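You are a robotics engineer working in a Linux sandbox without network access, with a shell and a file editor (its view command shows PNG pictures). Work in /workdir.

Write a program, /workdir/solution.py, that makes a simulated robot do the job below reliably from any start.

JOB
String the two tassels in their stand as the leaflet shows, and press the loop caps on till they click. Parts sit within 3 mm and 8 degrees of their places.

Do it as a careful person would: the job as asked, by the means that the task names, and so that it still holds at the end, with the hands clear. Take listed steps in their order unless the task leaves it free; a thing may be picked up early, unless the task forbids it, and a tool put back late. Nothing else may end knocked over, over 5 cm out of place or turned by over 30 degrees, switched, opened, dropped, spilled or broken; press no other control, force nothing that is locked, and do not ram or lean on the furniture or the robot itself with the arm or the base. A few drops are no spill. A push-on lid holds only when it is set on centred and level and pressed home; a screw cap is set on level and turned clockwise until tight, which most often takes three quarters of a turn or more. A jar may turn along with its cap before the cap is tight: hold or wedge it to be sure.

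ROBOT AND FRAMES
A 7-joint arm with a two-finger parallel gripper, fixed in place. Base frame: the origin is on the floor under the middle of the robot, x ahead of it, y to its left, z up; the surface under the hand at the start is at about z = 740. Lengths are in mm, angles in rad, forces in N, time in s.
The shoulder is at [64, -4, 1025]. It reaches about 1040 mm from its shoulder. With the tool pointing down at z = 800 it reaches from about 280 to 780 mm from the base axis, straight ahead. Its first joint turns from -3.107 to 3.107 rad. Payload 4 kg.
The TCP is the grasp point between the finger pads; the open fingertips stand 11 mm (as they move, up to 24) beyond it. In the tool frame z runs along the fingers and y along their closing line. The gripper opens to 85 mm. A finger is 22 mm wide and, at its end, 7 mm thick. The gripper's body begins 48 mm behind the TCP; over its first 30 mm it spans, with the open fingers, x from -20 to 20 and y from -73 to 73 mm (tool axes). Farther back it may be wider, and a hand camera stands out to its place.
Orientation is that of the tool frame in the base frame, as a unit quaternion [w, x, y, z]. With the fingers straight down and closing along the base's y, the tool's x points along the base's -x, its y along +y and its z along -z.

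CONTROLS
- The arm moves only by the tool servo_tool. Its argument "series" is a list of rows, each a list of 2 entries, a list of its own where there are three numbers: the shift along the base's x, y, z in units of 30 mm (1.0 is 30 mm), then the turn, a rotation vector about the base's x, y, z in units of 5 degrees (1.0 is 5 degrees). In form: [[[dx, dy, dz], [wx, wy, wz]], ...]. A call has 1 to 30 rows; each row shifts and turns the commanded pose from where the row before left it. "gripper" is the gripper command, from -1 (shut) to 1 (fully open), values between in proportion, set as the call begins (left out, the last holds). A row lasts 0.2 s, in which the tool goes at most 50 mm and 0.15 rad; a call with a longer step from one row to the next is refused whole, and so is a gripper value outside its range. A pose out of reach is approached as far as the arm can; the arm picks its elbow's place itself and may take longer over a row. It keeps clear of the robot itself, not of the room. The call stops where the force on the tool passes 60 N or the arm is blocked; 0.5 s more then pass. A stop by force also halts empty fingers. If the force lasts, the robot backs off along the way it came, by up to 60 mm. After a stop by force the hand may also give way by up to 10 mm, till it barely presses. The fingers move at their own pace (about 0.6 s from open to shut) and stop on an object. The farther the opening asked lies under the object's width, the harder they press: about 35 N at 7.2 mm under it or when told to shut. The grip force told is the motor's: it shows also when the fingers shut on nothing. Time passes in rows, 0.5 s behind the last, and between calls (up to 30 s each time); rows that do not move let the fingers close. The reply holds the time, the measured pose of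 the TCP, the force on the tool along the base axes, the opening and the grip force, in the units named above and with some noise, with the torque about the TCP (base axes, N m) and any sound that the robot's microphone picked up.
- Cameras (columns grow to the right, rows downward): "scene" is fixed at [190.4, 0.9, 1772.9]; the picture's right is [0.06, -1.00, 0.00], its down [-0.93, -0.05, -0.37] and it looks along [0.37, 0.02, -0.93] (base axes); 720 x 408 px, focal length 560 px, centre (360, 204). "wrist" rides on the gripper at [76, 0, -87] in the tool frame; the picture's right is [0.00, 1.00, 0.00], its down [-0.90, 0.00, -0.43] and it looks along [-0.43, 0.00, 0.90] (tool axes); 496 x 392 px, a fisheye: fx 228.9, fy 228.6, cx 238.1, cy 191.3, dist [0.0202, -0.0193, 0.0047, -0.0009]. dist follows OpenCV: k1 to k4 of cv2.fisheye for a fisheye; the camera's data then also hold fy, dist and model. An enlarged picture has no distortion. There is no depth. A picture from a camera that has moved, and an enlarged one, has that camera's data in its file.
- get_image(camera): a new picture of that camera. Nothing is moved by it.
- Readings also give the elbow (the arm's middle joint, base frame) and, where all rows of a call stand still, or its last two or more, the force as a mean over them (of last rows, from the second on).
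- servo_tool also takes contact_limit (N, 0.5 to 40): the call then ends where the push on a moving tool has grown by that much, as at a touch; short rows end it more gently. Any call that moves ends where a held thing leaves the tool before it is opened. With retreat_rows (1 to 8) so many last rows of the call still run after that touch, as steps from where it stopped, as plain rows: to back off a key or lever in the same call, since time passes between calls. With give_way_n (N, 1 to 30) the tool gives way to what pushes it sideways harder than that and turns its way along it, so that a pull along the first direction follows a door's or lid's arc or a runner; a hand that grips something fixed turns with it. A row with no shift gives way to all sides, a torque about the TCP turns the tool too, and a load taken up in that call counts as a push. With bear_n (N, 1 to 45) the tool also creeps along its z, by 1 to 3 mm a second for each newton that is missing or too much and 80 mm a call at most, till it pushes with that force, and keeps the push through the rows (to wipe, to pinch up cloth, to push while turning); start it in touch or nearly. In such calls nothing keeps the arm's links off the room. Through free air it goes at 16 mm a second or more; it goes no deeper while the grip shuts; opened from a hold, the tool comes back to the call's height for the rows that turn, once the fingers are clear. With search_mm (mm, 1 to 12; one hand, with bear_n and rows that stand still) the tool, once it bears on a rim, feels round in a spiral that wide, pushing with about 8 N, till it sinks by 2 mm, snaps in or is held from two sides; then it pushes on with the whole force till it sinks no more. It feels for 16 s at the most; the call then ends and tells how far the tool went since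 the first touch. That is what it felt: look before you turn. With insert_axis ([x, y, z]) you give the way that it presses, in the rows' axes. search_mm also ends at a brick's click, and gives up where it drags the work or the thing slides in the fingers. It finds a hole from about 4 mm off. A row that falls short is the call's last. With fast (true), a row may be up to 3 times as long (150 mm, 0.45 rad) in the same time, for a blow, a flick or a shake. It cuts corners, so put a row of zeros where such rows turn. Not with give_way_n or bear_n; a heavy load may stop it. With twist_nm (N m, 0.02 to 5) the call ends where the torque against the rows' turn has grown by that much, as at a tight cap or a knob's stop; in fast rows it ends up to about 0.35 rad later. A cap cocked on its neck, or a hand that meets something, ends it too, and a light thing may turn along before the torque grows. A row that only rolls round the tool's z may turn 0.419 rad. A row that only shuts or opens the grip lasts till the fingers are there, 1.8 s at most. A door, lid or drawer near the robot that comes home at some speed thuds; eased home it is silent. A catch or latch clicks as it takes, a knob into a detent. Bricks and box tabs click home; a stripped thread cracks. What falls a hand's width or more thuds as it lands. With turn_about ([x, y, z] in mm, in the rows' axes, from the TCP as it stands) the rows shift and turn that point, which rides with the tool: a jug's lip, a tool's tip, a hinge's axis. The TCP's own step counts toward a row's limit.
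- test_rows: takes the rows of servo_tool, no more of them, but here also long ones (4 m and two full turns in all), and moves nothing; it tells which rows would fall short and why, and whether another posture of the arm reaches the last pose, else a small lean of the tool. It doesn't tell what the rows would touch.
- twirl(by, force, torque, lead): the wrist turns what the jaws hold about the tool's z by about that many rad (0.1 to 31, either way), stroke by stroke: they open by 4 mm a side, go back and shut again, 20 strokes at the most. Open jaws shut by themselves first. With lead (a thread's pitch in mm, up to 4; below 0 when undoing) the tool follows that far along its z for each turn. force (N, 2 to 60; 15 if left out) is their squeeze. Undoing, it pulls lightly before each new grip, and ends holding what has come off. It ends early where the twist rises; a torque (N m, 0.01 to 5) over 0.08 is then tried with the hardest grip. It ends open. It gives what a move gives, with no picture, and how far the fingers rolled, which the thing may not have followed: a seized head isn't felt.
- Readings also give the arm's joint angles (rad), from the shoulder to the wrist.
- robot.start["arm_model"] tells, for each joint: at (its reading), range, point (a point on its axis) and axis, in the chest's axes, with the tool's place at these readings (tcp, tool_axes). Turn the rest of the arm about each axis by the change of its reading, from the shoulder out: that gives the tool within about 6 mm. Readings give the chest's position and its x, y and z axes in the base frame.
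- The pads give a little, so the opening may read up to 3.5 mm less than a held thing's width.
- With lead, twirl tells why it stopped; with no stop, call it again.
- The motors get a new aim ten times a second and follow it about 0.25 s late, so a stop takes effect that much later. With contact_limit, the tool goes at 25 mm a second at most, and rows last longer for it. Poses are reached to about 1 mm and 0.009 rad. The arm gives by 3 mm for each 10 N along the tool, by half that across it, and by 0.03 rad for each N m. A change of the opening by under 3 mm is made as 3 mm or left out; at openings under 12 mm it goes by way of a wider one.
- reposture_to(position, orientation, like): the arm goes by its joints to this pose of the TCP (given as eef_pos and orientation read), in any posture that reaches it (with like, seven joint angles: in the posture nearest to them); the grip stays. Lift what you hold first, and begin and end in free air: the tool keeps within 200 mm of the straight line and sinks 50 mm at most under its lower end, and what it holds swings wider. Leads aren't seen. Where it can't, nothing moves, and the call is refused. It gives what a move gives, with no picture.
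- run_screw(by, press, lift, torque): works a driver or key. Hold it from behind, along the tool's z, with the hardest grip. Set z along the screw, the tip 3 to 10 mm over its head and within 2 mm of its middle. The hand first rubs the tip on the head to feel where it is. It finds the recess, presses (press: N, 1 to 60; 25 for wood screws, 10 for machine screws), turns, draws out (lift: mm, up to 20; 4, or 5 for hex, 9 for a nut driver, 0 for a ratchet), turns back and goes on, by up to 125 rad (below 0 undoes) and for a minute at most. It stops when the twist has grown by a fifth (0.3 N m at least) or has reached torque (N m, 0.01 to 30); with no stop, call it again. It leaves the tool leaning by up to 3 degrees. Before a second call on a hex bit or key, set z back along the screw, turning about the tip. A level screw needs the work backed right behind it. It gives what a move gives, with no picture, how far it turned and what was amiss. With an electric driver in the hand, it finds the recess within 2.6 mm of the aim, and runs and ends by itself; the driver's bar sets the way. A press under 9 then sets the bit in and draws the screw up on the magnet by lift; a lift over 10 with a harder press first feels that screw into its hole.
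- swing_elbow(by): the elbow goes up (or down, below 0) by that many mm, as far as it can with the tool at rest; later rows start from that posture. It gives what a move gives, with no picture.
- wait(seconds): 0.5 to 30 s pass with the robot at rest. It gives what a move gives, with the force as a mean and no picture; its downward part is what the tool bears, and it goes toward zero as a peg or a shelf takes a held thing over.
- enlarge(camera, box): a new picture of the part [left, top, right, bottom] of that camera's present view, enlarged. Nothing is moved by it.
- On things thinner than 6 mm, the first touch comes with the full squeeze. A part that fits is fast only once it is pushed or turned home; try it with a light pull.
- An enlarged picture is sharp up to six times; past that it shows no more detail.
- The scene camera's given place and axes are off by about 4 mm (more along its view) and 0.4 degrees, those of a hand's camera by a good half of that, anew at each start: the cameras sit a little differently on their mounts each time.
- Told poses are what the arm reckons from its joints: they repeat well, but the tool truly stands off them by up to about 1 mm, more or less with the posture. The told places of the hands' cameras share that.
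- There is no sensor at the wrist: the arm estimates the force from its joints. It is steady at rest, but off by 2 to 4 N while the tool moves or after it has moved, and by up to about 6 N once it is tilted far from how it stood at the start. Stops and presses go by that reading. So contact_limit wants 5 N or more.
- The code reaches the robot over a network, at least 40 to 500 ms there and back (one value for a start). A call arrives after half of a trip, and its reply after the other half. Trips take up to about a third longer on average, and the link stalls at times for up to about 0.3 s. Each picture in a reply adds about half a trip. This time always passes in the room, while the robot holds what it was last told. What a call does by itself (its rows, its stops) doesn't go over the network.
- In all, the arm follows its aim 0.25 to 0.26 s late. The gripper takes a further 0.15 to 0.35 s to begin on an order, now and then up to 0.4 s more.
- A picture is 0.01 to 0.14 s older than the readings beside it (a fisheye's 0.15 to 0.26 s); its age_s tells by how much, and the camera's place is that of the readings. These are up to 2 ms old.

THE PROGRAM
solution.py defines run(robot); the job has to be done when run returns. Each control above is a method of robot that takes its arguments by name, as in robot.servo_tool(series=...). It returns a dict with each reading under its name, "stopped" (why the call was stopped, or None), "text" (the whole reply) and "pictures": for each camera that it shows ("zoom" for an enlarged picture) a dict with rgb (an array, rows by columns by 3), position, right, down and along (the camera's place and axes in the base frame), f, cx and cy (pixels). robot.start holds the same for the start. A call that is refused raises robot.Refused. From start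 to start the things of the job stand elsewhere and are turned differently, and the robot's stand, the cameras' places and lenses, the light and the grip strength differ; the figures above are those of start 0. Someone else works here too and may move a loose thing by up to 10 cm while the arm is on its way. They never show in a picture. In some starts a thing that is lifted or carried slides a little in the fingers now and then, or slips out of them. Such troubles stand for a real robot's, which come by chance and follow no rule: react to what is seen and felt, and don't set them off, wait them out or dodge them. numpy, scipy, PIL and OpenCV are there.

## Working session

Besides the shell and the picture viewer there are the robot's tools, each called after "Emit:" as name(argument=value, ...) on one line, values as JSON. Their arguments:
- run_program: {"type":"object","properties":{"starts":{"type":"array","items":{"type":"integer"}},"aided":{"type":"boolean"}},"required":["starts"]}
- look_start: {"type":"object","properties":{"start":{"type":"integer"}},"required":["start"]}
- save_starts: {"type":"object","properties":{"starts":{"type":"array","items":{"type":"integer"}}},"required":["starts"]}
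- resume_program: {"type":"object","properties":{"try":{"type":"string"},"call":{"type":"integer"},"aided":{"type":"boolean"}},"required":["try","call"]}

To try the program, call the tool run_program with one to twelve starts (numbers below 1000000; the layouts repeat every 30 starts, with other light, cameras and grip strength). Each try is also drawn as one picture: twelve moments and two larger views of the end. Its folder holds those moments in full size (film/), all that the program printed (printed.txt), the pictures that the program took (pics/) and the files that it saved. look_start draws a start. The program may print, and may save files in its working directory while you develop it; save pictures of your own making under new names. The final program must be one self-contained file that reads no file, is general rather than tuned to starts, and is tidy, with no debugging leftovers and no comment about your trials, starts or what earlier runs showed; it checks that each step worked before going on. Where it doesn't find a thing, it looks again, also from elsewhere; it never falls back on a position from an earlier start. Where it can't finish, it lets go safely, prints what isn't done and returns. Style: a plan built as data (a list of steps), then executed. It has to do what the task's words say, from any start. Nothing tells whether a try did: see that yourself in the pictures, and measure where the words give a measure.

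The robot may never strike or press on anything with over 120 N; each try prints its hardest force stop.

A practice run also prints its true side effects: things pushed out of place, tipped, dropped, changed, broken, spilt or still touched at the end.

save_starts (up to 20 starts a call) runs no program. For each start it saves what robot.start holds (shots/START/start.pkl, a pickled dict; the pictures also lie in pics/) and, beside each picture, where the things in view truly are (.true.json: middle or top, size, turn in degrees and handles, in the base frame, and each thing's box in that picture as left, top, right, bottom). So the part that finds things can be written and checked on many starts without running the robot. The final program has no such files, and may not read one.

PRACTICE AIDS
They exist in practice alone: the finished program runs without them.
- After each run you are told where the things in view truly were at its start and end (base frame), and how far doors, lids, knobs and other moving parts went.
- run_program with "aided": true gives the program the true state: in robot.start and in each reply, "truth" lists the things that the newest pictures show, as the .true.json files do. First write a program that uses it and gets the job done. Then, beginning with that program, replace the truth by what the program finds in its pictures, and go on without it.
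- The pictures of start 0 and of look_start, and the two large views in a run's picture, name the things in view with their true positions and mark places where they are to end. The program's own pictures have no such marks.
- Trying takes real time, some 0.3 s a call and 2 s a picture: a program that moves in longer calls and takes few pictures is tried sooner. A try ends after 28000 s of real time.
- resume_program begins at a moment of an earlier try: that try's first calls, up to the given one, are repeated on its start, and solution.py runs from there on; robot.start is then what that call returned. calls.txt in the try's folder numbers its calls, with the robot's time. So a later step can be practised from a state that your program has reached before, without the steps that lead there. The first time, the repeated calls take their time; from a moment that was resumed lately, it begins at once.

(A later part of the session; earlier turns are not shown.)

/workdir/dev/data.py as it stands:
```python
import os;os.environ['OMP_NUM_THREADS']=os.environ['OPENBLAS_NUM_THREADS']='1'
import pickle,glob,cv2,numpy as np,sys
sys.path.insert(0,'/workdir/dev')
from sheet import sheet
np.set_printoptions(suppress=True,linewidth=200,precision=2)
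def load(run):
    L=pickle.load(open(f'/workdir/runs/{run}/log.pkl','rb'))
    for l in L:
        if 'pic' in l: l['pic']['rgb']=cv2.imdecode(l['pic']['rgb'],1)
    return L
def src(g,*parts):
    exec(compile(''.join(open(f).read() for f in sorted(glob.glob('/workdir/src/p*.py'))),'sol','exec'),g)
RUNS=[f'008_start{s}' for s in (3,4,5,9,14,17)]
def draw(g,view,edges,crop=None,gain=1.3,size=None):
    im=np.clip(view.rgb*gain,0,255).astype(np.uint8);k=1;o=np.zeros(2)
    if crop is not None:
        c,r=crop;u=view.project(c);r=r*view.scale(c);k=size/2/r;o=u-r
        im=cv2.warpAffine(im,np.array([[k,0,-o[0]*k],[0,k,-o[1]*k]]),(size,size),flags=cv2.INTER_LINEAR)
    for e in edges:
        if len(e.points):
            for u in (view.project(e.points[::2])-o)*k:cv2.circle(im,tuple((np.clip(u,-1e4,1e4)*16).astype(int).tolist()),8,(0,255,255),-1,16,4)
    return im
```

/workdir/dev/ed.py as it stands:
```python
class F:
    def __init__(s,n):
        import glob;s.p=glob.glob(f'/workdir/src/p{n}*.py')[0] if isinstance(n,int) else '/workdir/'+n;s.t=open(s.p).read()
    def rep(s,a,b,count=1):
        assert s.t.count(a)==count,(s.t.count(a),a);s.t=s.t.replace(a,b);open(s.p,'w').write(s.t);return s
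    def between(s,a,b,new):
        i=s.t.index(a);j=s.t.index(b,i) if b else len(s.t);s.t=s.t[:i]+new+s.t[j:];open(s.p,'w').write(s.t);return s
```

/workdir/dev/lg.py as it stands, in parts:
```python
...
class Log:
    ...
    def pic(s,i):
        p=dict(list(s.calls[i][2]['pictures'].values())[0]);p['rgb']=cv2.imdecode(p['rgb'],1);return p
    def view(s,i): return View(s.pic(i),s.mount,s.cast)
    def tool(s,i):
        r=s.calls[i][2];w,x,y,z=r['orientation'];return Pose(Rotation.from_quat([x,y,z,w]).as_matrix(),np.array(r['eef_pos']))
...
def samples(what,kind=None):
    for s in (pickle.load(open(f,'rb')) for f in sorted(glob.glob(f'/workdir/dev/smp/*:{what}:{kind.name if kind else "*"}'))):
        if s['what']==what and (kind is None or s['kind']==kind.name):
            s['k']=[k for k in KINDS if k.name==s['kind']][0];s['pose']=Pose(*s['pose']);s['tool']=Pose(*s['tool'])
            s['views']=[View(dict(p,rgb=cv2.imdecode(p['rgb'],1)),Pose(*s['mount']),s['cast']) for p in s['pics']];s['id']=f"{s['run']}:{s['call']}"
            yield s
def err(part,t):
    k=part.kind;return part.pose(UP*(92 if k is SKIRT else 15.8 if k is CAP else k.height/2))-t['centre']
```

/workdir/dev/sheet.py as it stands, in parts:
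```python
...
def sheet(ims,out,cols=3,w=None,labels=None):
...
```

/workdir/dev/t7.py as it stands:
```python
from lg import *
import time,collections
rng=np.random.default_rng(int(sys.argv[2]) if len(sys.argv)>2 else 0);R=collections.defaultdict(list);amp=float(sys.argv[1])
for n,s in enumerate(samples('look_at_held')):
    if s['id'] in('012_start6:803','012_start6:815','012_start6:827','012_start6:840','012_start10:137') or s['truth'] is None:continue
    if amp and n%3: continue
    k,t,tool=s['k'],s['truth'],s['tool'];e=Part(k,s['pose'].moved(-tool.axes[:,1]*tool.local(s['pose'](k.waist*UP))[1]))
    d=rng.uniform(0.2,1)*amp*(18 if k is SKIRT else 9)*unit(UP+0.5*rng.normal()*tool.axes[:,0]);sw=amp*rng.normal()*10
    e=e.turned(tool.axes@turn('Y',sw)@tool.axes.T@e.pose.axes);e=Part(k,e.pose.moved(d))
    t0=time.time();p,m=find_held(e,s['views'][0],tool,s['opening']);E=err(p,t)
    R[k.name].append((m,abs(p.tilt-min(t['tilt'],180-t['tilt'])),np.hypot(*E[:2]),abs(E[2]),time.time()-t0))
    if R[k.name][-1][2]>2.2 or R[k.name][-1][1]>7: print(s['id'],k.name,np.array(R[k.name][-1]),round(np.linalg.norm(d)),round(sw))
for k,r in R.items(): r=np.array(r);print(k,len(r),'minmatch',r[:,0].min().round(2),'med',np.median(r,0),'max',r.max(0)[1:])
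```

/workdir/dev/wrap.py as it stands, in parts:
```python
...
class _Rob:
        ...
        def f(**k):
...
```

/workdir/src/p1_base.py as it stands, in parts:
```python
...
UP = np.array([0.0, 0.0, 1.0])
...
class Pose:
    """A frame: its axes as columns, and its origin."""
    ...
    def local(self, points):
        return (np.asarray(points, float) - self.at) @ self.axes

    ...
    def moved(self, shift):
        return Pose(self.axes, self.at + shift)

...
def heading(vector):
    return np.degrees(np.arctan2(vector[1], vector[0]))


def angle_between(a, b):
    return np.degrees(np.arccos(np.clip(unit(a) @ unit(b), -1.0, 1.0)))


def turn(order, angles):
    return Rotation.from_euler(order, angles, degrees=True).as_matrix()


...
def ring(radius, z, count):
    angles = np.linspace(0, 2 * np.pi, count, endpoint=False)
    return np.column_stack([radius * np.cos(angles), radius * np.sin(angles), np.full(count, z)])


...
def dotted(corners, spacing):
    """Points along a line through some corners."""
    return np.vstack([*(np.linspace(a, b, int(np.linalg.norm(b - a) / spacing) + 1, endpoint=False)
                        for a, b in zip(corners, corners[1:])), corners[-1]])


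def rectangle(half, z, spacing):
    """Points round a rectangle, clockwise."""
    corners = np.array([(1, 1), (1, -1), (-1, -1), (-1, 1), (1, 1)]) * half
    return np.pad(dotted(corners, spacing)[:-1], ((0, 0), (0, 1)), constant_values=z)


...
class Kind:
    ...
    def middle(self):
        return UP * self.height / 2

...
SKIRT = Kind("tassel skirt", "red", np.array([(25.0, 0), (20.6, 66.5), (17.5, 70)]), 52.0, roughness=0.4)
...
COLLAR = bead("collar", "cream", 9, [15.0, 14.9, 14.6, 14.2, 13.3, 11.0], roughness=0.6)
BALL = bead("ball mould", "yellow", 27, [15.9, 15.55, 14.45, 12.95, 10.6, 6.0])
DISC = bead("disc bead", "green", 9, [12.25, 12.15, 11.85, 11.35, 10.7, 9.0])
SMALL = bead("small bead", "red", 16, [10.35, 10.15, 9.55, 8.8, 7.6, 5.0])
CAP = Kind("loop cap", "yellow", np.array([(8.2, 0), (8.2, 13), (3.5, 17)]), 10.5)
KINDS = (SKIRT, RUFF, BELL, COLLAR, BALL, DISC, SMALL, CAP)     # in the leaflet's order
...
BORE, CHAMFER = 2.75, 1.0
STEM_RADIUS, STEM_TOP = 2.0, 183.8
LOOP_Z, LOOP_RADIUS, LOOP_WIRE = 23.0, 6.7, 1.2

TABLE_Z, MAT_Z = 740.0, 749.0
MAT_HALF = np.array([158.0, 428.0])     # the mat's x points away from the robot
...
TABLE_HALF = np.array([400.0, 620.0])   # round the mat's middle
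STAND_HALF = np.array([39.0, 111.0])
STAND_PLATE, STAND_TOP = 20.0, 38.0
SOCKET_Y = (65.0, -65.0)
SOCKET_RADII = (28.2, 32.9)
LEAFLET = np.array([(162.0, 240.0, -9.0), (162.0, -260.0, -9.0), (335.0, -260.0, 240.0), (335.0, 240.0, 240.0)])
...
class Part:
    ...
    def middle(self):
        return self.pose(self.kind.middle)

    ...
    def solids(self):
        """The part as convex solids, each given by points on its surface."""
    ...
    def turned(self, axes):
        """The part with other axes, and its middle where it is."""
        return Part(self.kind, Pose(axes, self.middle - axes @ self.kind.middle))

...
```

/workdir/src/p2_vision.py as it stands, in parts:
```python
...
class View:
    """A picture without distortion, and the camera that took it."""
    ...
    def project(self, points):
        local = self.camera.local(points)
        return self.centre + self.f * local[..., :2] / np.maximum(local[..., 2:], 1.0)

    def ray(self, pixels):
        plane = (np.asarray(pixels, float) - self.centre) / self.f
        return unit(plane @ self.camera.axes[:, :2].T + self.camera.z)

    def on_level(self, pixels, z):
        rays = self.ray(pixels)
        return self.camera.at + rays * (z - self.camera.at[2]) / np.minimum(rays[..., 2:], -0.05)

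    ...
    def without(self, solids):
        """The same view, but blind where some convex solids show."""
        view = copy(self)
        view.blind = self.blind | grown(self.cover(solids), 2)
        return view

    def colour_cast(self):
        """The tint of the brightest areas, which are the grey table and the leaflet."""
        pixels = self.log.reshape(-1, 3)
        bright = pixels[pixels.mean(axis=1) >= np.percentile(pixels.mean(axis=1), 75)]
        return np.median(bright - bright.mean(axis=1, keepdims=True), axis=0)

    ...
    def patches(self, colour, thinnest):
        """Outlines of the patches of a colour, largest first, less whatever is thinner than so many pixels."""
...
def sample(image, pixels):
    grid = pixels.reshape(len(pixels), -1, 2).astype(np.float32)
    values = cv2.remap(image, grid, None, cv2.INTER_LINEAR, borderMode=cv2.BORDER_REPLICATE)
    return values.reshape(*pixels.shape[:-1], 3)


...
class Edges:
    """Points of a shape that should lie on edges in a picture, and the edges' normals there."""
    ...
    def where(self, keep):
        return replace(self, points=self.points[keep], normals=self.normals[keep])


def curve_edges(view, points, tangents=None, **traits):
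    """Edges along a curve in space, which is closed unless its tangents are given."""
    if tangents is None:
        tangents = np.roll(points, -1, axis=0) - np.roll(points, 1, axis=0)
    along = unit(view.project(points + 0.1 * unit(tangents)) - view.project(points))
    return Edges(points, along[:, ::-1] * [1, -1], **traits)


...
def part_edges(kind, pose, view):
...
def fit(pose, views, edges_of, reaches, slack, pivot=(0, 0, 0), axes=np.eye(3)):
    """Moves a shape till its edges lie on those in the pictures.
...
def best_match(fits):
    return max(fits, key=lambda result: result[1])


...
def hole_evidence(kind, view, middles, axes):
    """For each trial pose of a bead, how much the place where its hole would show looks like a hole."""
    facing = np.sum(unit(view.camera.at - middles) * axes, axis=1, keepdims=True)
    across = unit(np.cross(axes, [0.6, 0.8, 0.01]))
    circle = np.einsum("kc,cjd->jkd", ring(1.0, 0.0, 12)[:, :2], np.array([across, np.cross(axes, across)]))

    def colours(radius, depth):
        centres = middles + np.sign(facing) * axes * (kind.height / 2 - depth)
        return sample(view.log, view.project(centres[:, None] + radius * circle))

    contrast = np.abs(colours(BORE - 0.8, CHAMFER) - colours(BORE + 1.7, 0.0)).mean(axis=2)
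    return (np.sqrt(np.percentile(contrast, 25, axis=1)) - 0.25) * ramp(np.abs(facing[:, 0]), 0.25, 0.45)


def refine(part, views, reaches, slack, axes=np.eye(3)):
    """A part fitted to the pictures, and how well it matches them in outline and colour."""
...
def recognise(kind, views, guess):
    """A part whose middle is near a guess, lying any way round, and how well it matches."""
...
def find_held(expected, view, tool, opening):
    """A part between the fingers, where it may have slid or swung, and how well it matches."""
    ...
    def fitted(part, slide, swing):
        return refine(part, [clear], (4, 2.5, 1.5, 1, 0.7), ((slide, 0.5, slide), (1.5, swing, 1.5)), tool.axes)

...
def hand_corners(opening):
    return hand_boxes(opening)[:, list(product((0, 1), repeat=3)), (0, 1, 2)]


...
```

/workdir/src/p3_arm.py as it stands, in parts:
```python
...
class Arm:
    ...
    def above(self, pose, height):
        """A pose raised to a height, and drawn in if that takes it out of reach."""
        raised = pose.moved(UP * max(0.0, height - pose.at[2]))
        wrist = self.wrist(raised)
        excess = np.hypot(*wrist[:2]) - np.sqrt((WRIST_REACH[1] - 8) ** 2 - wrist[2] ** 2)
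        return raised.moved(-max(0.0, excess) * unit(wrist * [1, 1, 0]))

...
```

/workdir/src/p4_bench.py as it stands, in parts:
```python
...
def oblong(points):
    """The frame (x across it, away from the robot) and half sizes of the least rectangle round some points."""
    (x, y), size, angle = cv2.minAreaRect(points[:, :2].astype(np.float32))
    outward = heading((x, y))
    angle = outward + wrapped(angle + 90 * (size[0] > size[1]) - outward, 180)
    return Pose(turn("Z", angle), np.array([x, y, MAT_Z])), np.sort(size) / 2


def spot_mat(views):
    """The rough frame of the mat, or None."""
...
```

```bash
cd /workdir/dev; cat > e1.py <<'E'
from ed import F
F(2).between("    part, match = fitted(expected, 1.0, 3.0)","def spot_parts",'''    def merit(result):
        part, match = result
        hole = hole_evidence(kind, view, part.middle[None], part.pose.z[None])[0] if kind in BEADS else 1.0
        strayed = np.linalg.norm(part.middle - expected.middle) + part.lean(expected.pose.z) / 4
        return match + 2 * min(hole - 0.15, 0.0) - 0.04 * np.sqrt(strayed)

    fits = [fitted(expected, 0.7, 3.0)]
    if merit(fits[0]) < 0.85:
        swung = [expected.turned(tool.axes @ turn("Y", swing) @ tool.axes.T @ expected.pose.axes) for swing in (-18, 0, 18)]
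        trials = [Part(kind, trial.pose.moved(tool.axes @ (x, 0.0, z)))
                  for trial, x, z in product(swung, (-12, -6, 0, 6), (-6, 0, 6, 12))]
        if kind in BEADS:
            trials.append(recognise(kind, [view], expected.middle)[0] or expected)
        fits += [fitted(trial, 3.0, 6.0) for trial in trials]
    return max(fits, key=merit)


''').rep("if kind not in (SKIRT, CAP):","if kind in BEADS:")
F(1).rep('''    def tilt(self):
        tilt = angle_between(self.pose.z, UP)
        return min(tilt, 180 - tilt) if self.kind.reversible else tilt
''','''    def tilt(self):
        return self.lean(UP)

    def lean(self, direction):
        angle = angle_between(self.pose.z, direction)
        return min(angle, 180 - angle) if self.kind.reversible else angle
''').rep("order\n\nPLAY","order\nBEADS = KINDS[1:-1]\n\nPLAY")
F(6).rep("KINDS[1:-1]","BEADS")
E
python e1.py;  timeout 250 python -u t7.py 0; timeout 250 python -u t7.py 1
```

```text
010_start0:470 collar [0.98 9.35 0.75 0.38 1.27] 0 0
010_start4:626 disc bead [ 0.71 10.24  0.53  1.15  1.14] 0 0
010_start4:729 small bead [0.94 7.93 0.48 0.07 1.1 ] 0 0
010_start5:648 disc bead [ 0.92 19.98  0.43  1.09  1.16] 0 0
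010_start5:759 small bead [0.93 8.27 0.69 0.43 1.06] 0 0
012_start11:645 disc bead [ 0.85 13.16  0.85  2.75  1.2 ] 0 0
012_start12:719 disc bead [0.91 8.65 0.35 2.03 1.05] 0 0
012_start12:782 disc bead [0.81 8.79 0.34 2.32 1.1 ] 0 0
012_start13:598 disc bead [0.8  9.93 0.6  2.23 1.08] 0 0
012_start13:747 small bead [0.97 8.87 0.94 1.46 1.  ] 0 0
012_start13:842 loop cap [0.8  0.29 2.22 1.85 1.06] 0 0
012_start14:660 disc bead [ 0.94 15.59  0.23  2.56  1.17] 0 0
012_start15:584 disc bead [ 0.78 14.11  0.01  2.31  1.12] 0 0
012_start15:631 disc bead [ 0.75 11.11  0.5   0.9   1.13] 0 0
012_start15:682 small bead [0.95 7.39 0.3  0.29 1.13] 0 0
012_start17:628 disc bead [ 0.9  10.49  0.17  1.67  1.07] 0 0
012_start17:782 loop cap [0.75 3.31 3.12 2.68 1.05] 0 0
012_start18:641 disc bead [ 0.76 10.96  0.48  2.1   1.04] 0 0
012_start18:692 disc bead [ 0.81 18.73  0.47  2.65  1.04] 0 0
012_start18:847 loop cap [0.8  0.04 2.2  3.21 1.  ] 0 0
012_start6:423 collar [0.97 8.23 0.64 1.49 1.16] 0 0
012_start6:635 disc bead [ 0.87 11.63  0.92  2.99  1.04] 0 0
012_start8:625 disc bead [ 0.89 12.77  0.41  2.86  1.07] 0 0
tassel skirt 40 minmatch 0.69 med [0.92 0.44 1.1  0.5  0.01] max [ 1.04  2.06 14.15  0.64]
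ruff 38 minmatch 0.98 med [1.   0.53 0.59 0.34 0.02] max [1.36 1.41 1.22 1.15]
bell mould 38 minmatch 0.89 med [0.97 0.39 0.52 0.41 0.02] max [3.61 1.59 1.24 0.98]
collar 38 minmatch 0.65 med [0.97 0.49 0.54 0.37 0.03] max [9.35 1.42 1.49 1.36]
ball mould 38 minmatch 0.73 med [0.87 0.51 0.56 0.5  1.02] max [5.56 1.41 4.22 1.14]
disc bead 38 minmatch 0.69 med [0.85 0.93 0.47 1.61 1.1 ] max [19.98  1.15  2.99  1.2 ]
small bead 37 minmatch 0.89 med [0.94 0.4  0.66 0.84 0.02] max [8.87 1.4  2.48 1.13]
loop cap 31 minmatch 0.75 med [0.83 0.45 1.23 0.66 1.08] max [3.31 3.12 3.21 1.17]
010_start0:470 collar [1.   9.25 0.6  4.38 0.03] 6 -7
010_start1:620 disc bead [0.86 9.12 0.77 2.81 1.12] 6 -7
010_start3:729 disc bead [ 0.98 11.38  0.82  2.65  0.02] 4 15
010_start4:729 small bead [0.93 7.82 0.42 0.48 1.1 ] 4 4
010_start5:815 loop cap [0.83 1.99 2.81 1.44 1.08] 5 18
010_start9:587 ball mould [0.84 7.21 1.26 0.28 1.12] 7 -11
010_start9:851 loop cap [0.79 2.13 2.36 4.5  1.06] 7 17
011_start1:70 tassel skirt [0.91 1.75 2.8  5.1  0.57] 7 10
011_start1:855 small bead [ 0.98 13.63  1.05  1.68  0.02] 4 9
012_start11:645 disc bead [ 0.85 13.06  0.66  2.96  1.15] 6 -10
012_start12:719 disc bead [0.91 9.07 0.35 1.86 1.1 ] 2 -4
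012_start13:452 collar [ 0.98 11.49  1.26  7.24  1.21] 8 -1
012_start13:72 tassel skirt [0.91 2.99 4.21 6.77 0.59] 15 -2
012_start14:460 collar [1.   7.92 0.66 3.4  0.03] 3 9
012_start14:75 tassel skirt [0.94 2.17 3.66 4.28 0.55] 14 -19
012_start15:380 collar [0.97 9.66 0.72 5.03 0.03] 6 14
012_start15:682 small bead [0.95 7.53 0.3  0.73 1.08] 9 -1
012_start6:370 collar [0.98 9.41 0.53 1.3  1.35] 8 -9
012_start6:681 small bead [ 0.97 11.02  0.75  1.17  1.13] 8 23
012_start7:126 tassel skirt [0.93 2.46 3.91 6.26 0.6 ] 9 8
012_start7:452 collar [ 1.   16.08  0.62  5.88  1.3 ] 8 10
012_start8:625 disc bead [ 0.9  18.73  0.49  3.27  1.2 ] 6 6
tassel skirt 15 minmatch 0.9 med [0.93 0.52 0.9  2.22 0.58] max [2.99 4.21 6.77 0.64]
bell mould 11 minmatch 0.92 med [0.96 2.3  0.47 0.44 0.92] max [5.28 0.98 1.12 1.04]
collar 15 minmatch 0.63 med [1.   4.99 0.68 4.02 0.03] max [16.08  1.26  7.24  1.37]
disc bead 11 minmatch 0.79 med [0.9  6.93 0.53 2.65 1.12] max [18.73  0.84  3.27  1.2 ]
small bead 11 minmatch 0.88 med [0.95 0.46 0.75 1.49 1.08] max [13.63  1.23  3.52  1.13]
ruff 12 minmatch 0.98 med [1.   0.68 0.48 1.72 1.19] max [4.09 1.38 3.22 1.27]
ball mould 12 minmatch 0.73 med [0.88 3.45 0.61 1.57 1.05] max [7.21 1.26 4.26 1.12]
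loop cap 12 minmatch 0.79 med [0.85 0.78 1.58 1.37 1.08] max [2.13 2.81 4.5  1.17]
```

```bash
cd /workdir/dev; timeout 200 python -c "
from lg import *
ims=[];lab=[]
for k,ids in((DISC,('010_start4:626','010_start5:648','012_start18:692')),(SMALL,('010_start4:729',)),(COLLAR,('010_start0:470',)),(BALL,('010_start3:622',))):
  for s in samples('look_at_held',k):
    if s['id'] in ids:
        v=s['views'][0];e=Part(k,s['pose']);tool=s['tool']
        p,m=refine(e,[v.without(tool(hand_corners(s['opening'])[:2]))],(4,2.5,1.5,1,.7),((.7,.5,.7),(1.5,3,1.5)),tool.axes)
        print(s['id'],m,hole_evidence(k,v,p.middle[None],p.pose.z[None]),tool.local(p.middle)-tool.local(e.middle),err(e,s['truth']))
        ims.append(draw(0,v,part_edges(k,p.pose,v),(e.middle,k.radius+3),size=330,gain=1.8));lab.append(s['id'][4:])
sheet(ims,'/workdir/a.png',3,990,lab)
"
```

```text
010_start4:626 0.7093400199674325 [0.04] [ 0.79 -0.13 -0.44] [-0.82  0.04  0.41]
010_start5:648 0.9157233133019089 [0.09] [ 0.91  0.16 -0.05] [-0.21  1.04 -0.54]
012_start18:692 0.8062806134268836 [-0.01] [ 0.7   0.29 -1.06] [0.29 0.04 0.37]
010_start4:729 0.9415238385526182 [0.06] [ 0.27 -0.04 -0.48] [-0.32 -0.2  -0.05]
010_start0:470 0.9832475594382302 [0.07] [ 0.63 -0.06  0.23] [-0.74  0.24 -0.88]
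010_start3:622 0.6819964990070353 [0.26] [-0.48 -0.34  0.66] [-0.82 -0.36  0.15]
```

View /workdir/a.png

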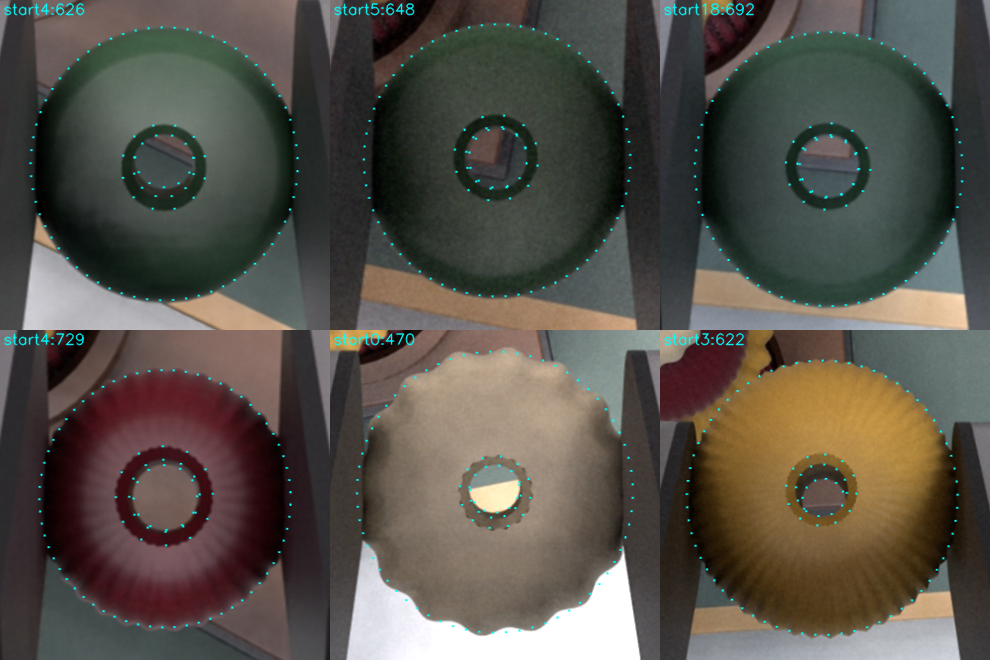

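```bash
cd /workdir/dev; cat > e1.py <<'E'
from ed import F
F(2).rep('''    contrast = np.abs(colours(BORE - 0.8, CHAMFER) - colours(BORE + 1.7, 0.0)).mean(axis=2)
''','''    rings = [colours(BORE - 0.8, CHAMFER), colours(BORE + CHAMFER / 2, CHAMFER / 2), colours(BORE + 1.7, 0.0)]
    contrast = np.ptp(rings, axis=0).mean(axis=2)
''').rep('''    fits = [fitted(expected, 0.7, 3.0)]
    if merit(fits[0]) < 0.85:
        swung = [expected.turned(tool.axes @ turn("Y", swing) @ tool.axes.T @ expected.pose.axes) for swing in (-18, 0, 18)]
        trials = [Part(kind, trial.pose.moved(tool.axes @ (x, 0.0, z)))
                  for trial, x, z in product(swung, (-12, -6, 0, 6), (-6, 0, 6, 12))]
        if kind in BEADS:
            trials.append(recognise(kind, [view], expected.middle)[0] or expected)
        fits += [fitted(trial, 3.0, 6.0) for trial in trials]
    return max(fits, key=merit)
''','''    unmoved = fitted(expected, 0.7, 3.0)
    if merit(unmoved) > 0.85:
        return unmoved
    swung = [expected.turned(tool.axes @ turn("Y", swing) @ tool.axes.T @ expected.pose.axes) for swing in (-18, 0, 18)]
    trials = [Part(kind, trial.pose.moved(tool.axes @ (x, 0.0, z)))
              for trial, x, z in product(swung, (-12, -6, 0, 6), (-6, 0, 6, 12))]
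    if kind in BEADS:
        trials.append(recognise(kind, [view], expected.middle)[0] or expected)
    moved = max((fitted(trial, 3.0, 6.0) for trial in trials), key=merit)
    return moved if merit(moved) > merit(unmoved) + 0.07 else unmoved
''')
F('dev/t7.py').rep("R[k.name][-1][1]>7","R[k.name][-1][1]>7+6*amp or abs(E[2])>7").rep(">2.2 ",">2.2+amp ")
E
python e1.py;  timeout 250 python -u t7.py 0; timeout 250 python -u t7.py 1
```

```text
012_start10:125 tassel skirt [ 0.55  0.94  4.12 24.87  0.64] 0 0
012_start13:842 loop cap [0.8  0.29 2.22 1.85 1.14] 0 0
012_start15:879 loop cap [0.79 0.61 2.45 2.11 1.18] 0 0
012_start17:782 loop cap [0.75 3.31 3.12 2.68 1.11] 0 0
012_start18:847 loop cap [0.8  0.04 2.2  3.21 1.13] 0 0
tassel skirt 40 minmatch 0.55 med [0.92 0.48 1.1  0.5  0.01] max [ 1.13  4.12 24.87  0.68]
ruff 38 minmatch 0.98 med [1.   0.55 0.59 0.32 0.03] max [1.36 1.41 1.08 1.25]
bell mould 38 minmatch 0.89 med [0.97 0.34 0.52 0.39 0.02] max [2.16 1.34 1.   0.03]
collar 38 minmatch 0.65 med [0.97 0.49 0.52 0.33 0.03] max [2.71 1.42 0.84 1.4 ]
ball mould 38 minmatch 0.67 med [0.85 0.35 0.59 0.41 1.11] max [2.8  1.26 3.84 1.27]
disc bead 38 minmatch 0.69 med [0.85 0.39 0.48 1.51 1.18] max [1.84 1.16 2.53 1.32]
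small bead 37 minmatch 0.87 med [0.94 0.39 0.66 0.84 0.02] max [0.96 1.4  2.48 1.17]
loop cap 31 minmatch 0.75 med [0.81 0.42 0.65 0.52 1.14] max [3.68 3.12 3.21 1.24]
010_start0:629 disc bead [ 0.76 13.34  0.11  4.41  1.2 ] 9 0
011_start1:855 small bead [ 0.98 13.63  1.05  1.68  0.02] 4 9
012_start13:452 collar [ 0.98 11.49  1.26  7.24  1.21] 8 -1
012_start13:72 tassel skirt [0.91 2.99 4.21 6.77 0.62] 15 -2
012_start14:75 tassel skirt [0.94 2.17 3.66 4.28 0.57] 14 -19
012_start7:126 tassel skirt [0.93 2.46 3.91 6.26 0.59] 9 8
012_start7:452 collar [ 1.   16.08  0.62  5.88  1.31] 8 10
tassel skirt 15 minmatch 0.85 med [0.93 0.52 0.9  2.22 0.59] max [2.99 4.21 6.77 0.62]
bell mould 11 minmatch 0.91 med [0.95 2.3  0.47 0.48 0.92] max [3.76 0.98 1.65 1.03]
collar 15 minmatch 0.63 med [1.   4.99 0.68 4.02 0.03] max [16.08  1.26  7.24  1.39]
disc bead 11 minmatch 0.76 med [0.89 2.46 0.6  2.65 1.16] max [13.34  0.83  4.41  1.23]
small bead 11 minmatch 0.88 med [0.95 0.45 0.75 1.85 1.07] max [13.63  1.23  4.44  1.12]
ruff 12 minmatch 0.98 med [1.   0.67 0.49 1.74 1.21] max [4.09 1.38 3.22 1.31]
ball mould 12 minmatch 0.73 med [0.86 2.23 0.68 0.9  1.09] max [7.21 1.26 4.26 1.2 ]
loop cap 12 minmatch 0.79 med [0.85 0.78 1.58 1.37 1.08] max [2.13 2.81 4.5  1.15]
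```

```bash
cd /workdir/dev; cat > t8.py <<'E'
import lg
from lg import *
S=[s for s in samples('look_at_held',CAP) if not s['id'].startswith(('012_start6:8','012_start7:9'))]
def ev(depth):
    R=[]
    for s in S:
        v=s['views'][0];tool=s['tool'];e=Part(CAP,s['pose'].moved(-tool.axes[:,1]*tool.local(s['pose'](10.5*UP))[1]))
        s.setdefault('c',v.without(tool(hand_corners(s['opening'])[:2])))
        p,m=refine(e,[s['c']],(2.5,1.5,1,.7,.5),((.5,.7,depth),(3,1.5,4)),v.camera.axes)
        E=err(p,s['truth']);R.append((m,(p.middle-e.middle)@v.camera.z,E@v.camera.z,np.hypot(*E[:2])))
    return np.array(R)
def get(n): return CAP.profile[0,0] if n=='R' else CAP.profile[1,1] if n=='S' else CAP.profile[2,0] if n=='T' else getattr(lg,n)
def put(n,x):
    if n=='R': CAP.profile[:2,0]=x
    elif n=='S': CAP.profile[1,1]=x
    elif n=='T': CAP.profile[2,0]=x
    else: setattr(lg,n,x)
r=ev(3);print(r.mean(0),r.std(0));best=ev(.05)[:,0].mean();print(best)
for st in (.3,.15,.1):
  for n in('R','S','T','LOOP_Z','LOOP_RADIUS','LOOP_WIRE'):
    for d in(st,-st):
        while True:
            x=get(n);put(n,x+d);m=ev(.05)[:,0].mean()
            if m<=best: put(n,x);break
            best=m
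  print(best,[round(float(get(n)),2) for n in('R','S','T','LOOP_Z','LOOP_RADIUS','LOOP_WIRE')])
for d in(3,.7,.3,.05): r=ev(d);print(d,r.mean(0),r.std(0),r[:,3].max())
E
timeout 400 python -u t8.py
```

```text
[ 0.84 -1.77 -1.53  1.38] [0.04 1.62 1.32 0.73]
0.8065278478933902
0.8434302894824194 [8.5, 13.0, 4.1, 22.7, 6.7, 1.2]
0.8515409286383413 [8.5, 12.7, 4.1, 22.55, 6.7, 1.2]
0.8528496472725341 [8.5, 12.7, 4.1, 22.65, 6.7, 1.2]
3 [ 0.86 -0.18  0.21  0.75] [0.05 1.26 0.9  0.38] 1.7308512750719551
0.7 [ 0.85 -0.13  0.26  0.64] [0.06 0.52 0.62 0.35] 1.563786172501199
0.3 [ 0.85 -0.04  0.35  0.72] [0.06 0.11 0.83 0.48] 2.0993893596247633
0.05 [ 0.85 -0.    0.39  0.75] [0.06 0.   0.89 0.49] 2.2136117182467316
```

```bash
cd /workdir/dev; cat > t9.py <<'E'
from lg import *
for k in KINDS[:-1]:
    S=[s for s in samples('look_at_held',k) if s['match']>.6][::2];base=k.profile.copy()
    for d in(-.15,0,.15,.3):
        k.profile[:,0]=base[:,0]+d;R=[]
        for s in S:
            v=s['views'][0];tool=s['tool'];e=Part(k,s['pose'].moved(-tool.axes[:,1]*tool.local(s['pose'](k.waist*UP))[1]))
            p,m=refine(e,[v.without(tool(hand_corners(s['opening'])[:2]))],(2.5,1.5,1,.7,.5),((.5,.7,3),(3,1.5,4)),v.camera.axes)
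            R.append((m,(p.middle-e.middle)@v.camera.z))
        print(k.name,d,np.mean(R,0),np.std(R,0)[1].round(2),end=' | ')
    print()
E
timeout 300 python t9.py
```

```text
tassel skirt -0.15 [ 0.92 -0.57] 0.45 | tassel skirt 0 [ 0.92 -0.1 ] 0.44 | tassel skirt 0.15 [0.92 0.37] 0.43 | tassel skirt 0.3 [0.92 0.83] 0.47 | 
ruff -0.15 [ 0.98 -0.97] 0.87 | ruff 0 [ 0.98 -0.69] 0.85 | ruff 0.15 [ 0.97 -0.46] 0.84 | ruff 0.3 [ 0.95 -0.21] 0.87 | 
bell mould -0.15 [ 0.95 -0.66] 0.72 | bell mould 0 [0.96 0.21] 0.72 | bell mould 0.15 [0.96 1.09] 0.72 | bell mould 0.3 [0.96 1.99] 0.72 | 
collar -0.15 [ 0.94 -1.33] 0.7 | collar 0 [ 0.95 -0.78] 0.73 | collar 0.15 [ 0.94 -0.34] 0.61 | collar 0.3 [0.94 0.23] 0.65 | 
ball mould -0.15 [ 0.86 -0.41] 1.37 | ball mould 0 [0.86 0.66] 1.38 | ball mould 0.15 [0.85 1.76] 1.42 | ball mould 0.3 [0.86 2.89] 1.48 | 
disc bead -0.15 [ 0.84 -3.05] 0.67 | disc bead 0 [ 0.84 -1.51] 0.66 | disc bead 0.15 [0.84 0.04] 0.65 | disc bead 0.3 [0.84 1.61] 0.64 | 
small bead -0.15 [ 0.95 -2.79] 0.53 | small bead 0 [ 0.96 -1.2 ] 0.52 | small bead 0.15 [0.95 0.39] 0.5 | small bead 0.3 [0.95 2.04] 0.5 | 
```

```bash
cd /workdir/dev; cat > e1.py <<'E'
from ed import F
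F(1).rep("[(8.2, 0), (8.2, 13), (3.5, 17)]","[(8.5, 0), (8.5, 12.7), (4.1, 17)]").rep("= 23.0, 6.7","= 22.65, 6.7").rep("[12.25, 12.15, 11.85, 11.35, 10.7, 9.0]","[12.4, 12.3, 12.0, 11.5, 10.85, 9.15]").rep("[10.35, 10.15, 9.55, 8.8, 7.6, 5.0]","[10.45, 10.25, 9.65, 8.9, 7.7, 5.1]").rep("[15.9, 15.55, 14.45, 12.95, 10.6, 6.0]","[15.8, 15.45, 14.4, 12.9, 10.55, 6.0]").rep("[15.0, 14.9, 14.6, 14.2, 13.3, 11.0]","[15.1, 15.0, 14.7, 14.3, 13.4, 11.1]")
F(2).rep('''    trials = [Part(kind, trial.pose.moved(tool.axes @ (x, 0.0, z)))
              for trial, x, z in product(swung, (-12, -6, 0, 6), (-6, 0, 6, 12))]
''','''    trials = [Part(kind, trial.pose.moved(tool.axes @ (-x, 0.0, z) * (10 if kind is SKIRT else 5)))
              for trial, x, z in product(swung, range(-1, 3), range(-1, 3))]
''')
E
python e1.py; timeout 100 python -c "
from lg import *
for s in samples('look_at_held',SKIRT):
    if s['id']=='012_start10:125': p,m=find_held(Part(SKIRT,s['pose']),s['views'][0],s['tool'],s['opening']);print(m,err(p,s['truth']),p.tilt)
L=Log('012_start12')
mat=Pose(*[f for f in L.fits if f['st'][-1]=='survey'][0]['out']);print(mat.at,heading(mat.axes[:,0]))
idx=[1092,1112,1116,1120,1136,1140];ims=[]
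for i in idx:
    v=L.view(i);im=draw(0,v,[Edges(dotted(mat(LEAFLET[[0,1,2,3,0]]),4),None)]);ims.append(im);print(i,im.shape,mat.local(v.camera.at))
sheet(ims,'/workdir/a.png',3,1350,list(map(str,idx)))
"
```

```text
0.8593866405327838 [0.53 0.14 0.31] 1.415381849168061
[605.09  84.12 749.  ] -0.07070916931354285
1092 (496, 496, 3) [ 19.79  -1.21 439.91]
1112 (496, 496, 3) [-101.18 -151.32  440.1 ]
1116 (496, 496, 3) [  89.52 -131.43  439.91]
1120 (496, 496, 3) [-99.45 147.69 439.71]
1136 (496, 496, 3) [ 66.71 353.71 451.99]
1140 (496, 496, 3) [-119.72  491.34  444.16]
```

View /workdir/a.png

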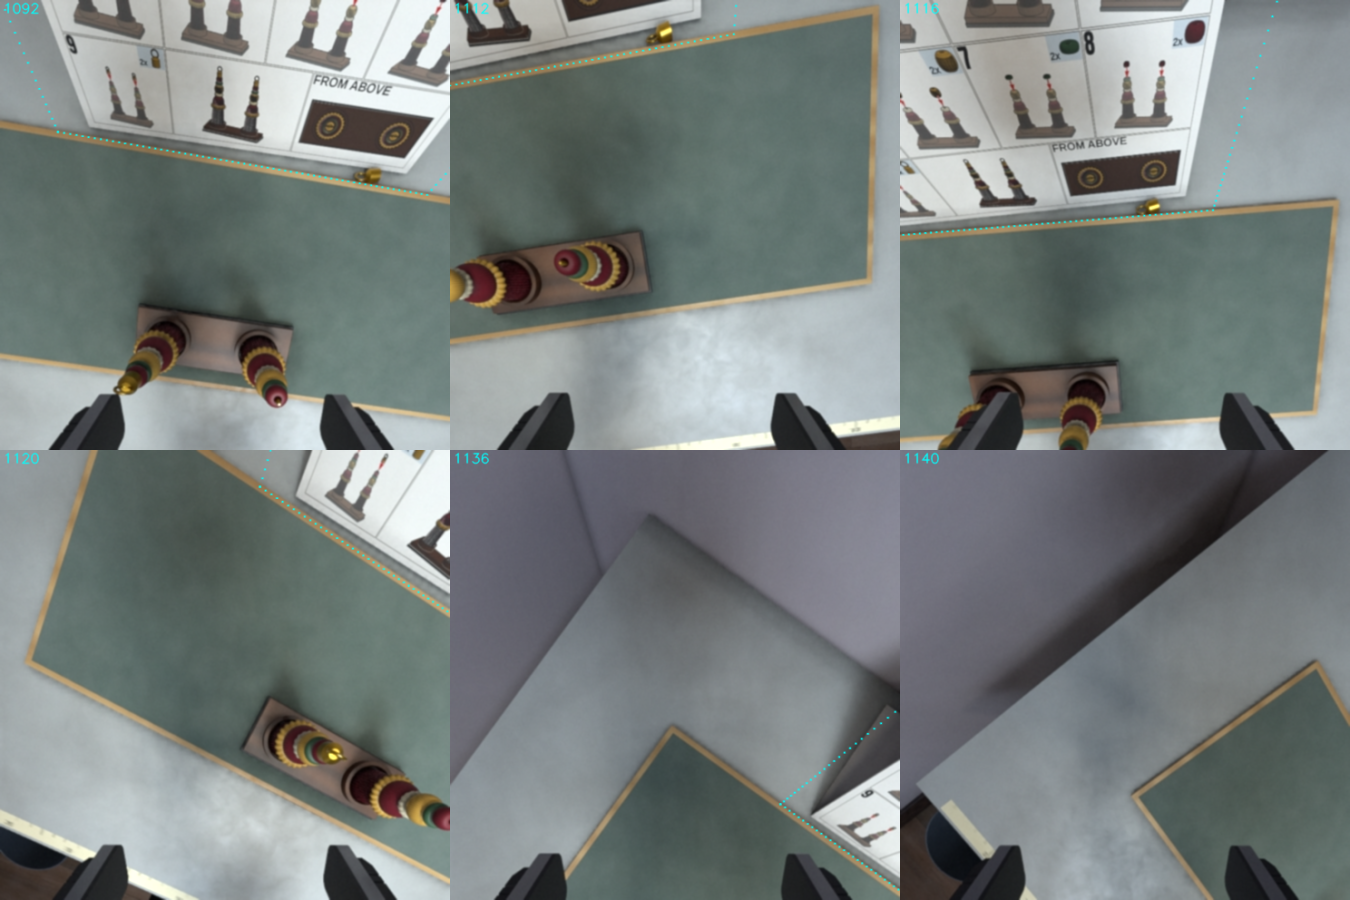

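```bash
cd /workdir/dev; timeout 100 python -c "
from lg import *
L=Log('012_start12')
mat=Pose(*[f for f in L.fits if f['st'][-1]=='survey'][0]['out']);k=496/450
V={i:L.view(i) for i in(1092,1112,1116,1120,1136,1140)}
def lev(i,u,v): return mat.local(V[i].on_level(np.array([u,v])*k,740.))
def tri(*o):
    A=np.zeros((3,3));b=np.zeros(3)
    for i,u,v in o:
        r=V[i].ray(np.array([u,v])*k);P=np.eye(3)-np.outer(r,r);A+=P;b+=P@V[i].camera.at
    return mat.local(np.linalg.solve(A,b))
print('footL',lev(1092,90,126),lev(1120,296,47),lev(1136,362,362),'footR',lev(1092,407,177),lev(1116,286,195),'rear',lev(1136,438,257),'corner',lev(1136,200,65),lev(1140,17,332))
for a,b in zip([(310,101),(420,113),(401,158),(300,143),(314,73),(173,52)],[(161,168),(281,150),(274,183),(168,199),(150,143),(14,162)]): print(tri((1092,*a),(1116,*b)))
ims=[];lab=[]
for s in (0,3,5,7,13,14):
    st=pickle.load(open(f'/workdir/shots/{s}/start.pkl','rb'));p=st['pictures']['scene']
    v=View(p,cast=View(p).colour_cast());m=spot_mat([v])
    ims.append(draw(0,v,[Edges(m(rectangle(TABLE_HALF,-9,10)),None)],gain=1));lab.append(str(s))
sheet(ims,'/workdir/a.png',3,1350,lab)
"
```

```text
footL [174.39 198.4   -9.  ] [173.63 195.47  -9.  ] [179.01 196.38  -9.  ] footR [ 178.54 -226.74   -9.  ] [ 183.14 -223.77   -9.  ] rear [363.37 196.18  -9.  ] corner [386.47 630.55  -9.  ] [-406.03  634.22   -9.01]
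[209.48 -67.34  55.93]
[ 234.02 -210.77   15.56]
[ 195.56 -206.36    1.9 ]
[180.74 -68.49  30.94]
[226.99 -62.37  72.76]
[213.91  77.95  89.48]
```

View /workdir/a.png

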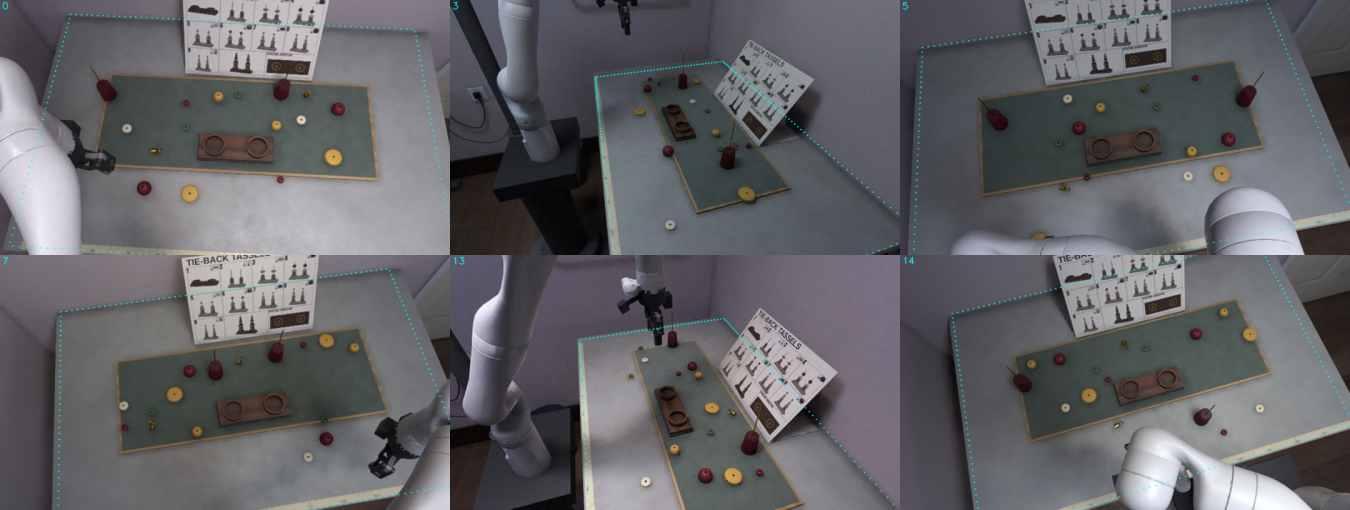

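```bash
cd /workdir/dev; cat > t10.py <<'E'
from lg import *
ims=[];lab=[]
for run in sorted(os.path.basename(d) for d in glob.glob('/workdir/runs/012*')):
    L=Log(run);f=[f for f in L.fits if f['st'][-1]=='survey'];mat=Pose(*f[0]['out']);st=Pose(*f[1]['out']);V=[L.view(i) for i in f[0]['views']]
    pickle.dump((f[0]['out'],f[1]['out'],[L.pic(i) for i in f[0]['views']],L.S,{k:v for k,v in L.start.items()}),open(f'/workdir/dev/smp/{run}.survey','wb'))
    p=mat@Pose(turn('Y',35),np.array([177,-14,-9.]))
    g=np.stack(np.meshgrid([0.],np.arange(250,-250,-1.),np.arange(110,-30,-1.),indexing='ij'),-1)[0].transpose(1,0,2)
    im=np.clip(sample(V[0].rgb,V[0].project(p(g))),0,255).astype(np.uint8);im[110,::4]=im[::4,40]=im[::4,460]=(0,255,255);ims.append(im);lab.append(run[9:])
sheet(ims,'/workdir/a.png',3,1350,lab)
E
timeout 200 python t10.py
```

```text
(no output)
```

View /workdir/a.png

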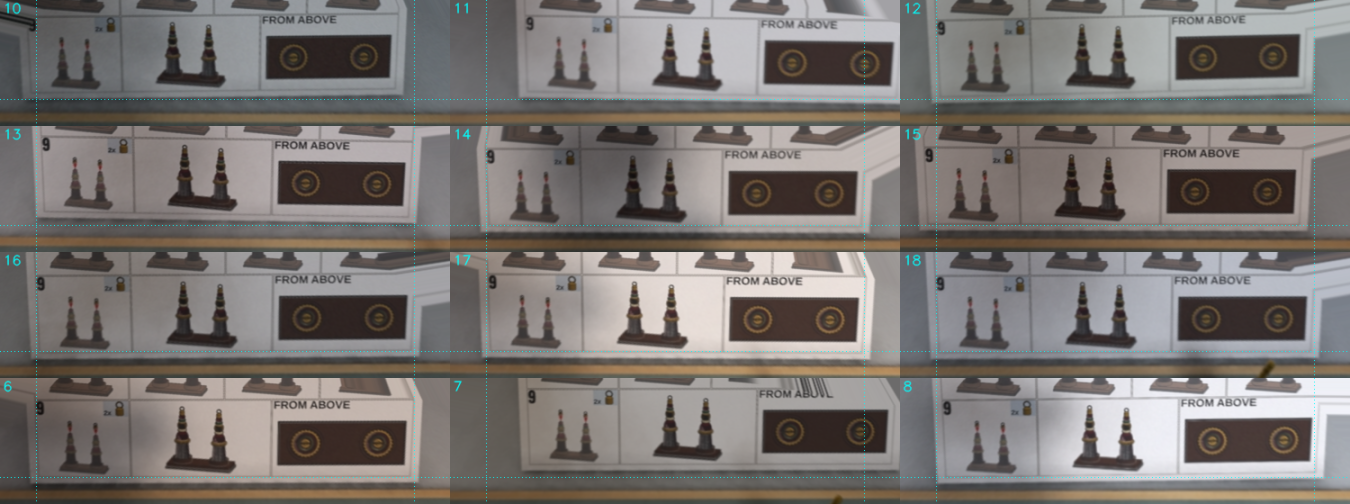

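```bash
cd /workdir/dev; cat > e1.py <<'E'
from ed import F
F(1).rep("np.array([400.0, 620.0])","np.array([400.0, 690.0])").between("LEAFLET = ","\n\n\ndef stem_profile",'''LEAFLET_HALF, LEAFLET_LENGTH, LEAFLET_LEAN = 210.0, 297.0, 35.0
LEAFLET_SECTION = np.array([(0.0, 0.0, 0.0), turn("Y", LEAFLET_LEAN) @ UP * LEAFLET_LENGTH, (190.0, 0.0, 0.0)])''')
F(4).between("def spot_stand","        frame, half = oblong(view",'''def leaflet_edges(pose, view):
    """The lower part of the leaflet's outline, and its picture of the stand from above."""
    face = pose @ Pose(turn("Y", LEAFLET_LEAN - 90), np.zeros(3))
    outline = rectangle((LEAFLET_LENGTH / 2, LEAFLET_HALF), 0.0, 6) + (LEAFLET_LENGTH / 2, 0, 0)
    return [curve_edges(view, face(outline)).where(outline[:, 0] < 120),
            curve_edges(view, face(rectangle((24, 70), 0.0, 4) + (46, -127, 0)), colour="walnut")]


def spot_stand(view, mat):
    """The rough frame of the stand, or None."""
    for patch in view.patches("walnut", 9):
''').rep("if np.all(np.abs(half - STAND_HALF) < 12):","if np.all(np.abs(half - STAND_HALF) < 12) and within(mat, MAT_HALF, frame.at):").rep('''def spot_mat(''','''def within(frame, half, points):
    """Which points lie over a rectangle."""
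    return np.all(np.abs(frame.local(points)[..., :2]) < half, axis=-1)


def spot_mat(''').rep('''the mat, the stand, the loose parts and the tassels so far."""

    def __init__(self, mat, stand):
        self.mat, self.stand = mat, stand
''','''mat, stand and leaflet, the loose parts, and the tassels so far."""

    def __init__(self, mat, stand, leaflet):
        self.mat, self.stand, self.leaflet = mat, stand, leaflet
        card = [dotted(LEAFLET_SECTION, 9) + (0, y, 0) for y in np.linspace(-LEAFLET_HALF, LEAFLET_HALF, 48)]
        rims = [ring(SOCKET_RADII[1], STAND_TOP, 36) + (0, y, -down) for y in SOCKET_Y for down in (0, 8)]
        plate = [rectangle(STAND_HALF + 3, z, 6) for z in (STAND_PLATE / 2, STAND_PLATE - 3)]
        self.fixtures = np.vstack([leaflet(np.vstack(card)), stand(np.vstack(rims + plate))])
''').between("        on_mat, on_stand =","    def seat",'''        return np.where(within(self.stand, STAND_HALF + margin, points), MAT_Z + STAND_PLATE,
                        np.where(within(self.mat, MAT_HALF + margin, points), MAT_Z, TABLE_Z))

    def open_ground(self, point):
        """Whether a part can lie at a point; the leaflet's pictures of parts seem to lie behind it."""
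        return within(self.mat, TABLE_HALF, point) and not within(
            self.leaflet.moved(self.leaflet.axes[:, 0] * 250), (250, LEAFLET_HALF), point)

''').between("    def screens","    def forget",'''    def solids(self, parts=()):
        """The solids of the tassels and of some more parts."""
        return [solid for part in (*parts, *self.tassels[0], *self.tassels[1]) for solid in part.solids]

    def obstacles(self, excepted):
        """Points on all that the hand has to keep clear of."""
        parts = [part for part in (*self.loose, *self.tassels[0], *self.tassels[1]) if part not in excepted]
        return np.vstack([self.fixtures, *(part.points for part in parts)])

''')
E
python e1.py; cat > t10.py <<'E'
import lg
from lg import *
import time
for f in sorted(glob.glob('smp/*.survey')):
    m,st,P,S,_=pickle.load(open(f,'rb'));mat=Pose(*m);V=[View(p,Pose(*S['mount']),S['cast']) for p in P];t=time.time()
    level=((20,20,.01),(.01,.01,3))
    R=[fit(mat@Pose(np.eye(3),np.array([178,y,-9.])),V,leaflet_edges,(20,12,6,3,1.5),level) for y in range(-90,91,20)]
    p,mm=best_match(R);q,m2=fit(p,V,leaflet_edges,(3,2,1.5,1.5),((20,20,5),(.01,10,3)))
    print(f[8:-7],mat.local(p.at),round(heading(mat.axes.T@p.axes[:,0]),1),np.sort([r[1] for r in R])[::-1][:5],'free',Rotation.from_matrix(p.axes.T@q.axes).as_rotvec(degrees=True)[1].round(1),p.local(q.at),round(m2,2),round(time.time()-t,1),[spot_stand(v,mat) is not None for v in V].count(True))
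E
timeout 200 python t10.py
```

```text
start10 [178.68  -3.7   -9.  ] 0.3 [0.66 0.65 0.5  0.49 0.48] free -3.6 [ 2.42 -0.32 -5.17] 0.74 0.4 4
start11 [174.72 -54.54  -9.  ] -1.5 [0.68 0.67 0.67 0.53 0.52] free -2.3 [ 1.98 -0.73 -4.1 ] 0.79 0.3 4
start12 [177.19 -14.29  -9.  ] 0.8 [0.7  0.68 0.64 0.52 0.5 ] free -3.3 [ 2.88 -0.83 -5.86] 0.89 0.4 4
start13 [181.18 -15.9   -9.  ] -1.1 [0.68 0.68 0.59 0.49 0.45] free -3.7 [ 1.83 -0.42 -3.03] 0.65 0.4 4
start14 [169.69 -14.9   -9.  ] -0.5 [0.71 0.7  0.63 0.54 0.53] free -0.0 [ 1.44 -0.67 -3.79] 0.8 0.3 3
start15 [171.12  -2.86  -9.  ] -0.4 [0.74 0.74 0.58 0.55 0.53] free -3.3 [ 2.23 -0.37 -3.94] 0.75 0.4 4
start16 [169.91 -15.39  -9.  ] -0.5 [0.7  0.67 0.58 0.51 0.49] free -2.6 [ 1.67 -0.24 -3.16] 0.74 0.3 3
start17 [170.59 -16.88  -9.  ] -0.2 [0.53 0.49 0.47 0.42 0.35] free 1.0 [ 0.54 -0.77 -1.74] 0.53 0.3 3
start18 [169.51 -14.93  -9.  ] -0.5 [0.73 0.66 0.65 0.55 0.54] free -2.6 [ 2.36 -0.54 -4.54] 0.87 0.3 4
start6 [170.47 -14.08  -9.  ] -0.5 [0.75 0.75 0.66 0.57 0.53] free -2.5 [ 1.93 -0.36 -2.95] 0.79 0.3 4
start7 [183.33 -55.82  -9.  ] -0.4 [0.73 0.67 0.62 0.53 0.52] free -0.5 [ 1.53 -0.59 -2.66] 0.82 0.3 3
start8 [172.43 -22.27  -9.  ] 0.1 [0.72 0.72 0.58 0.55 0.53] free -3.3 [ 2.28 -0.73 -3.36] 0.88 0.4 2
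```

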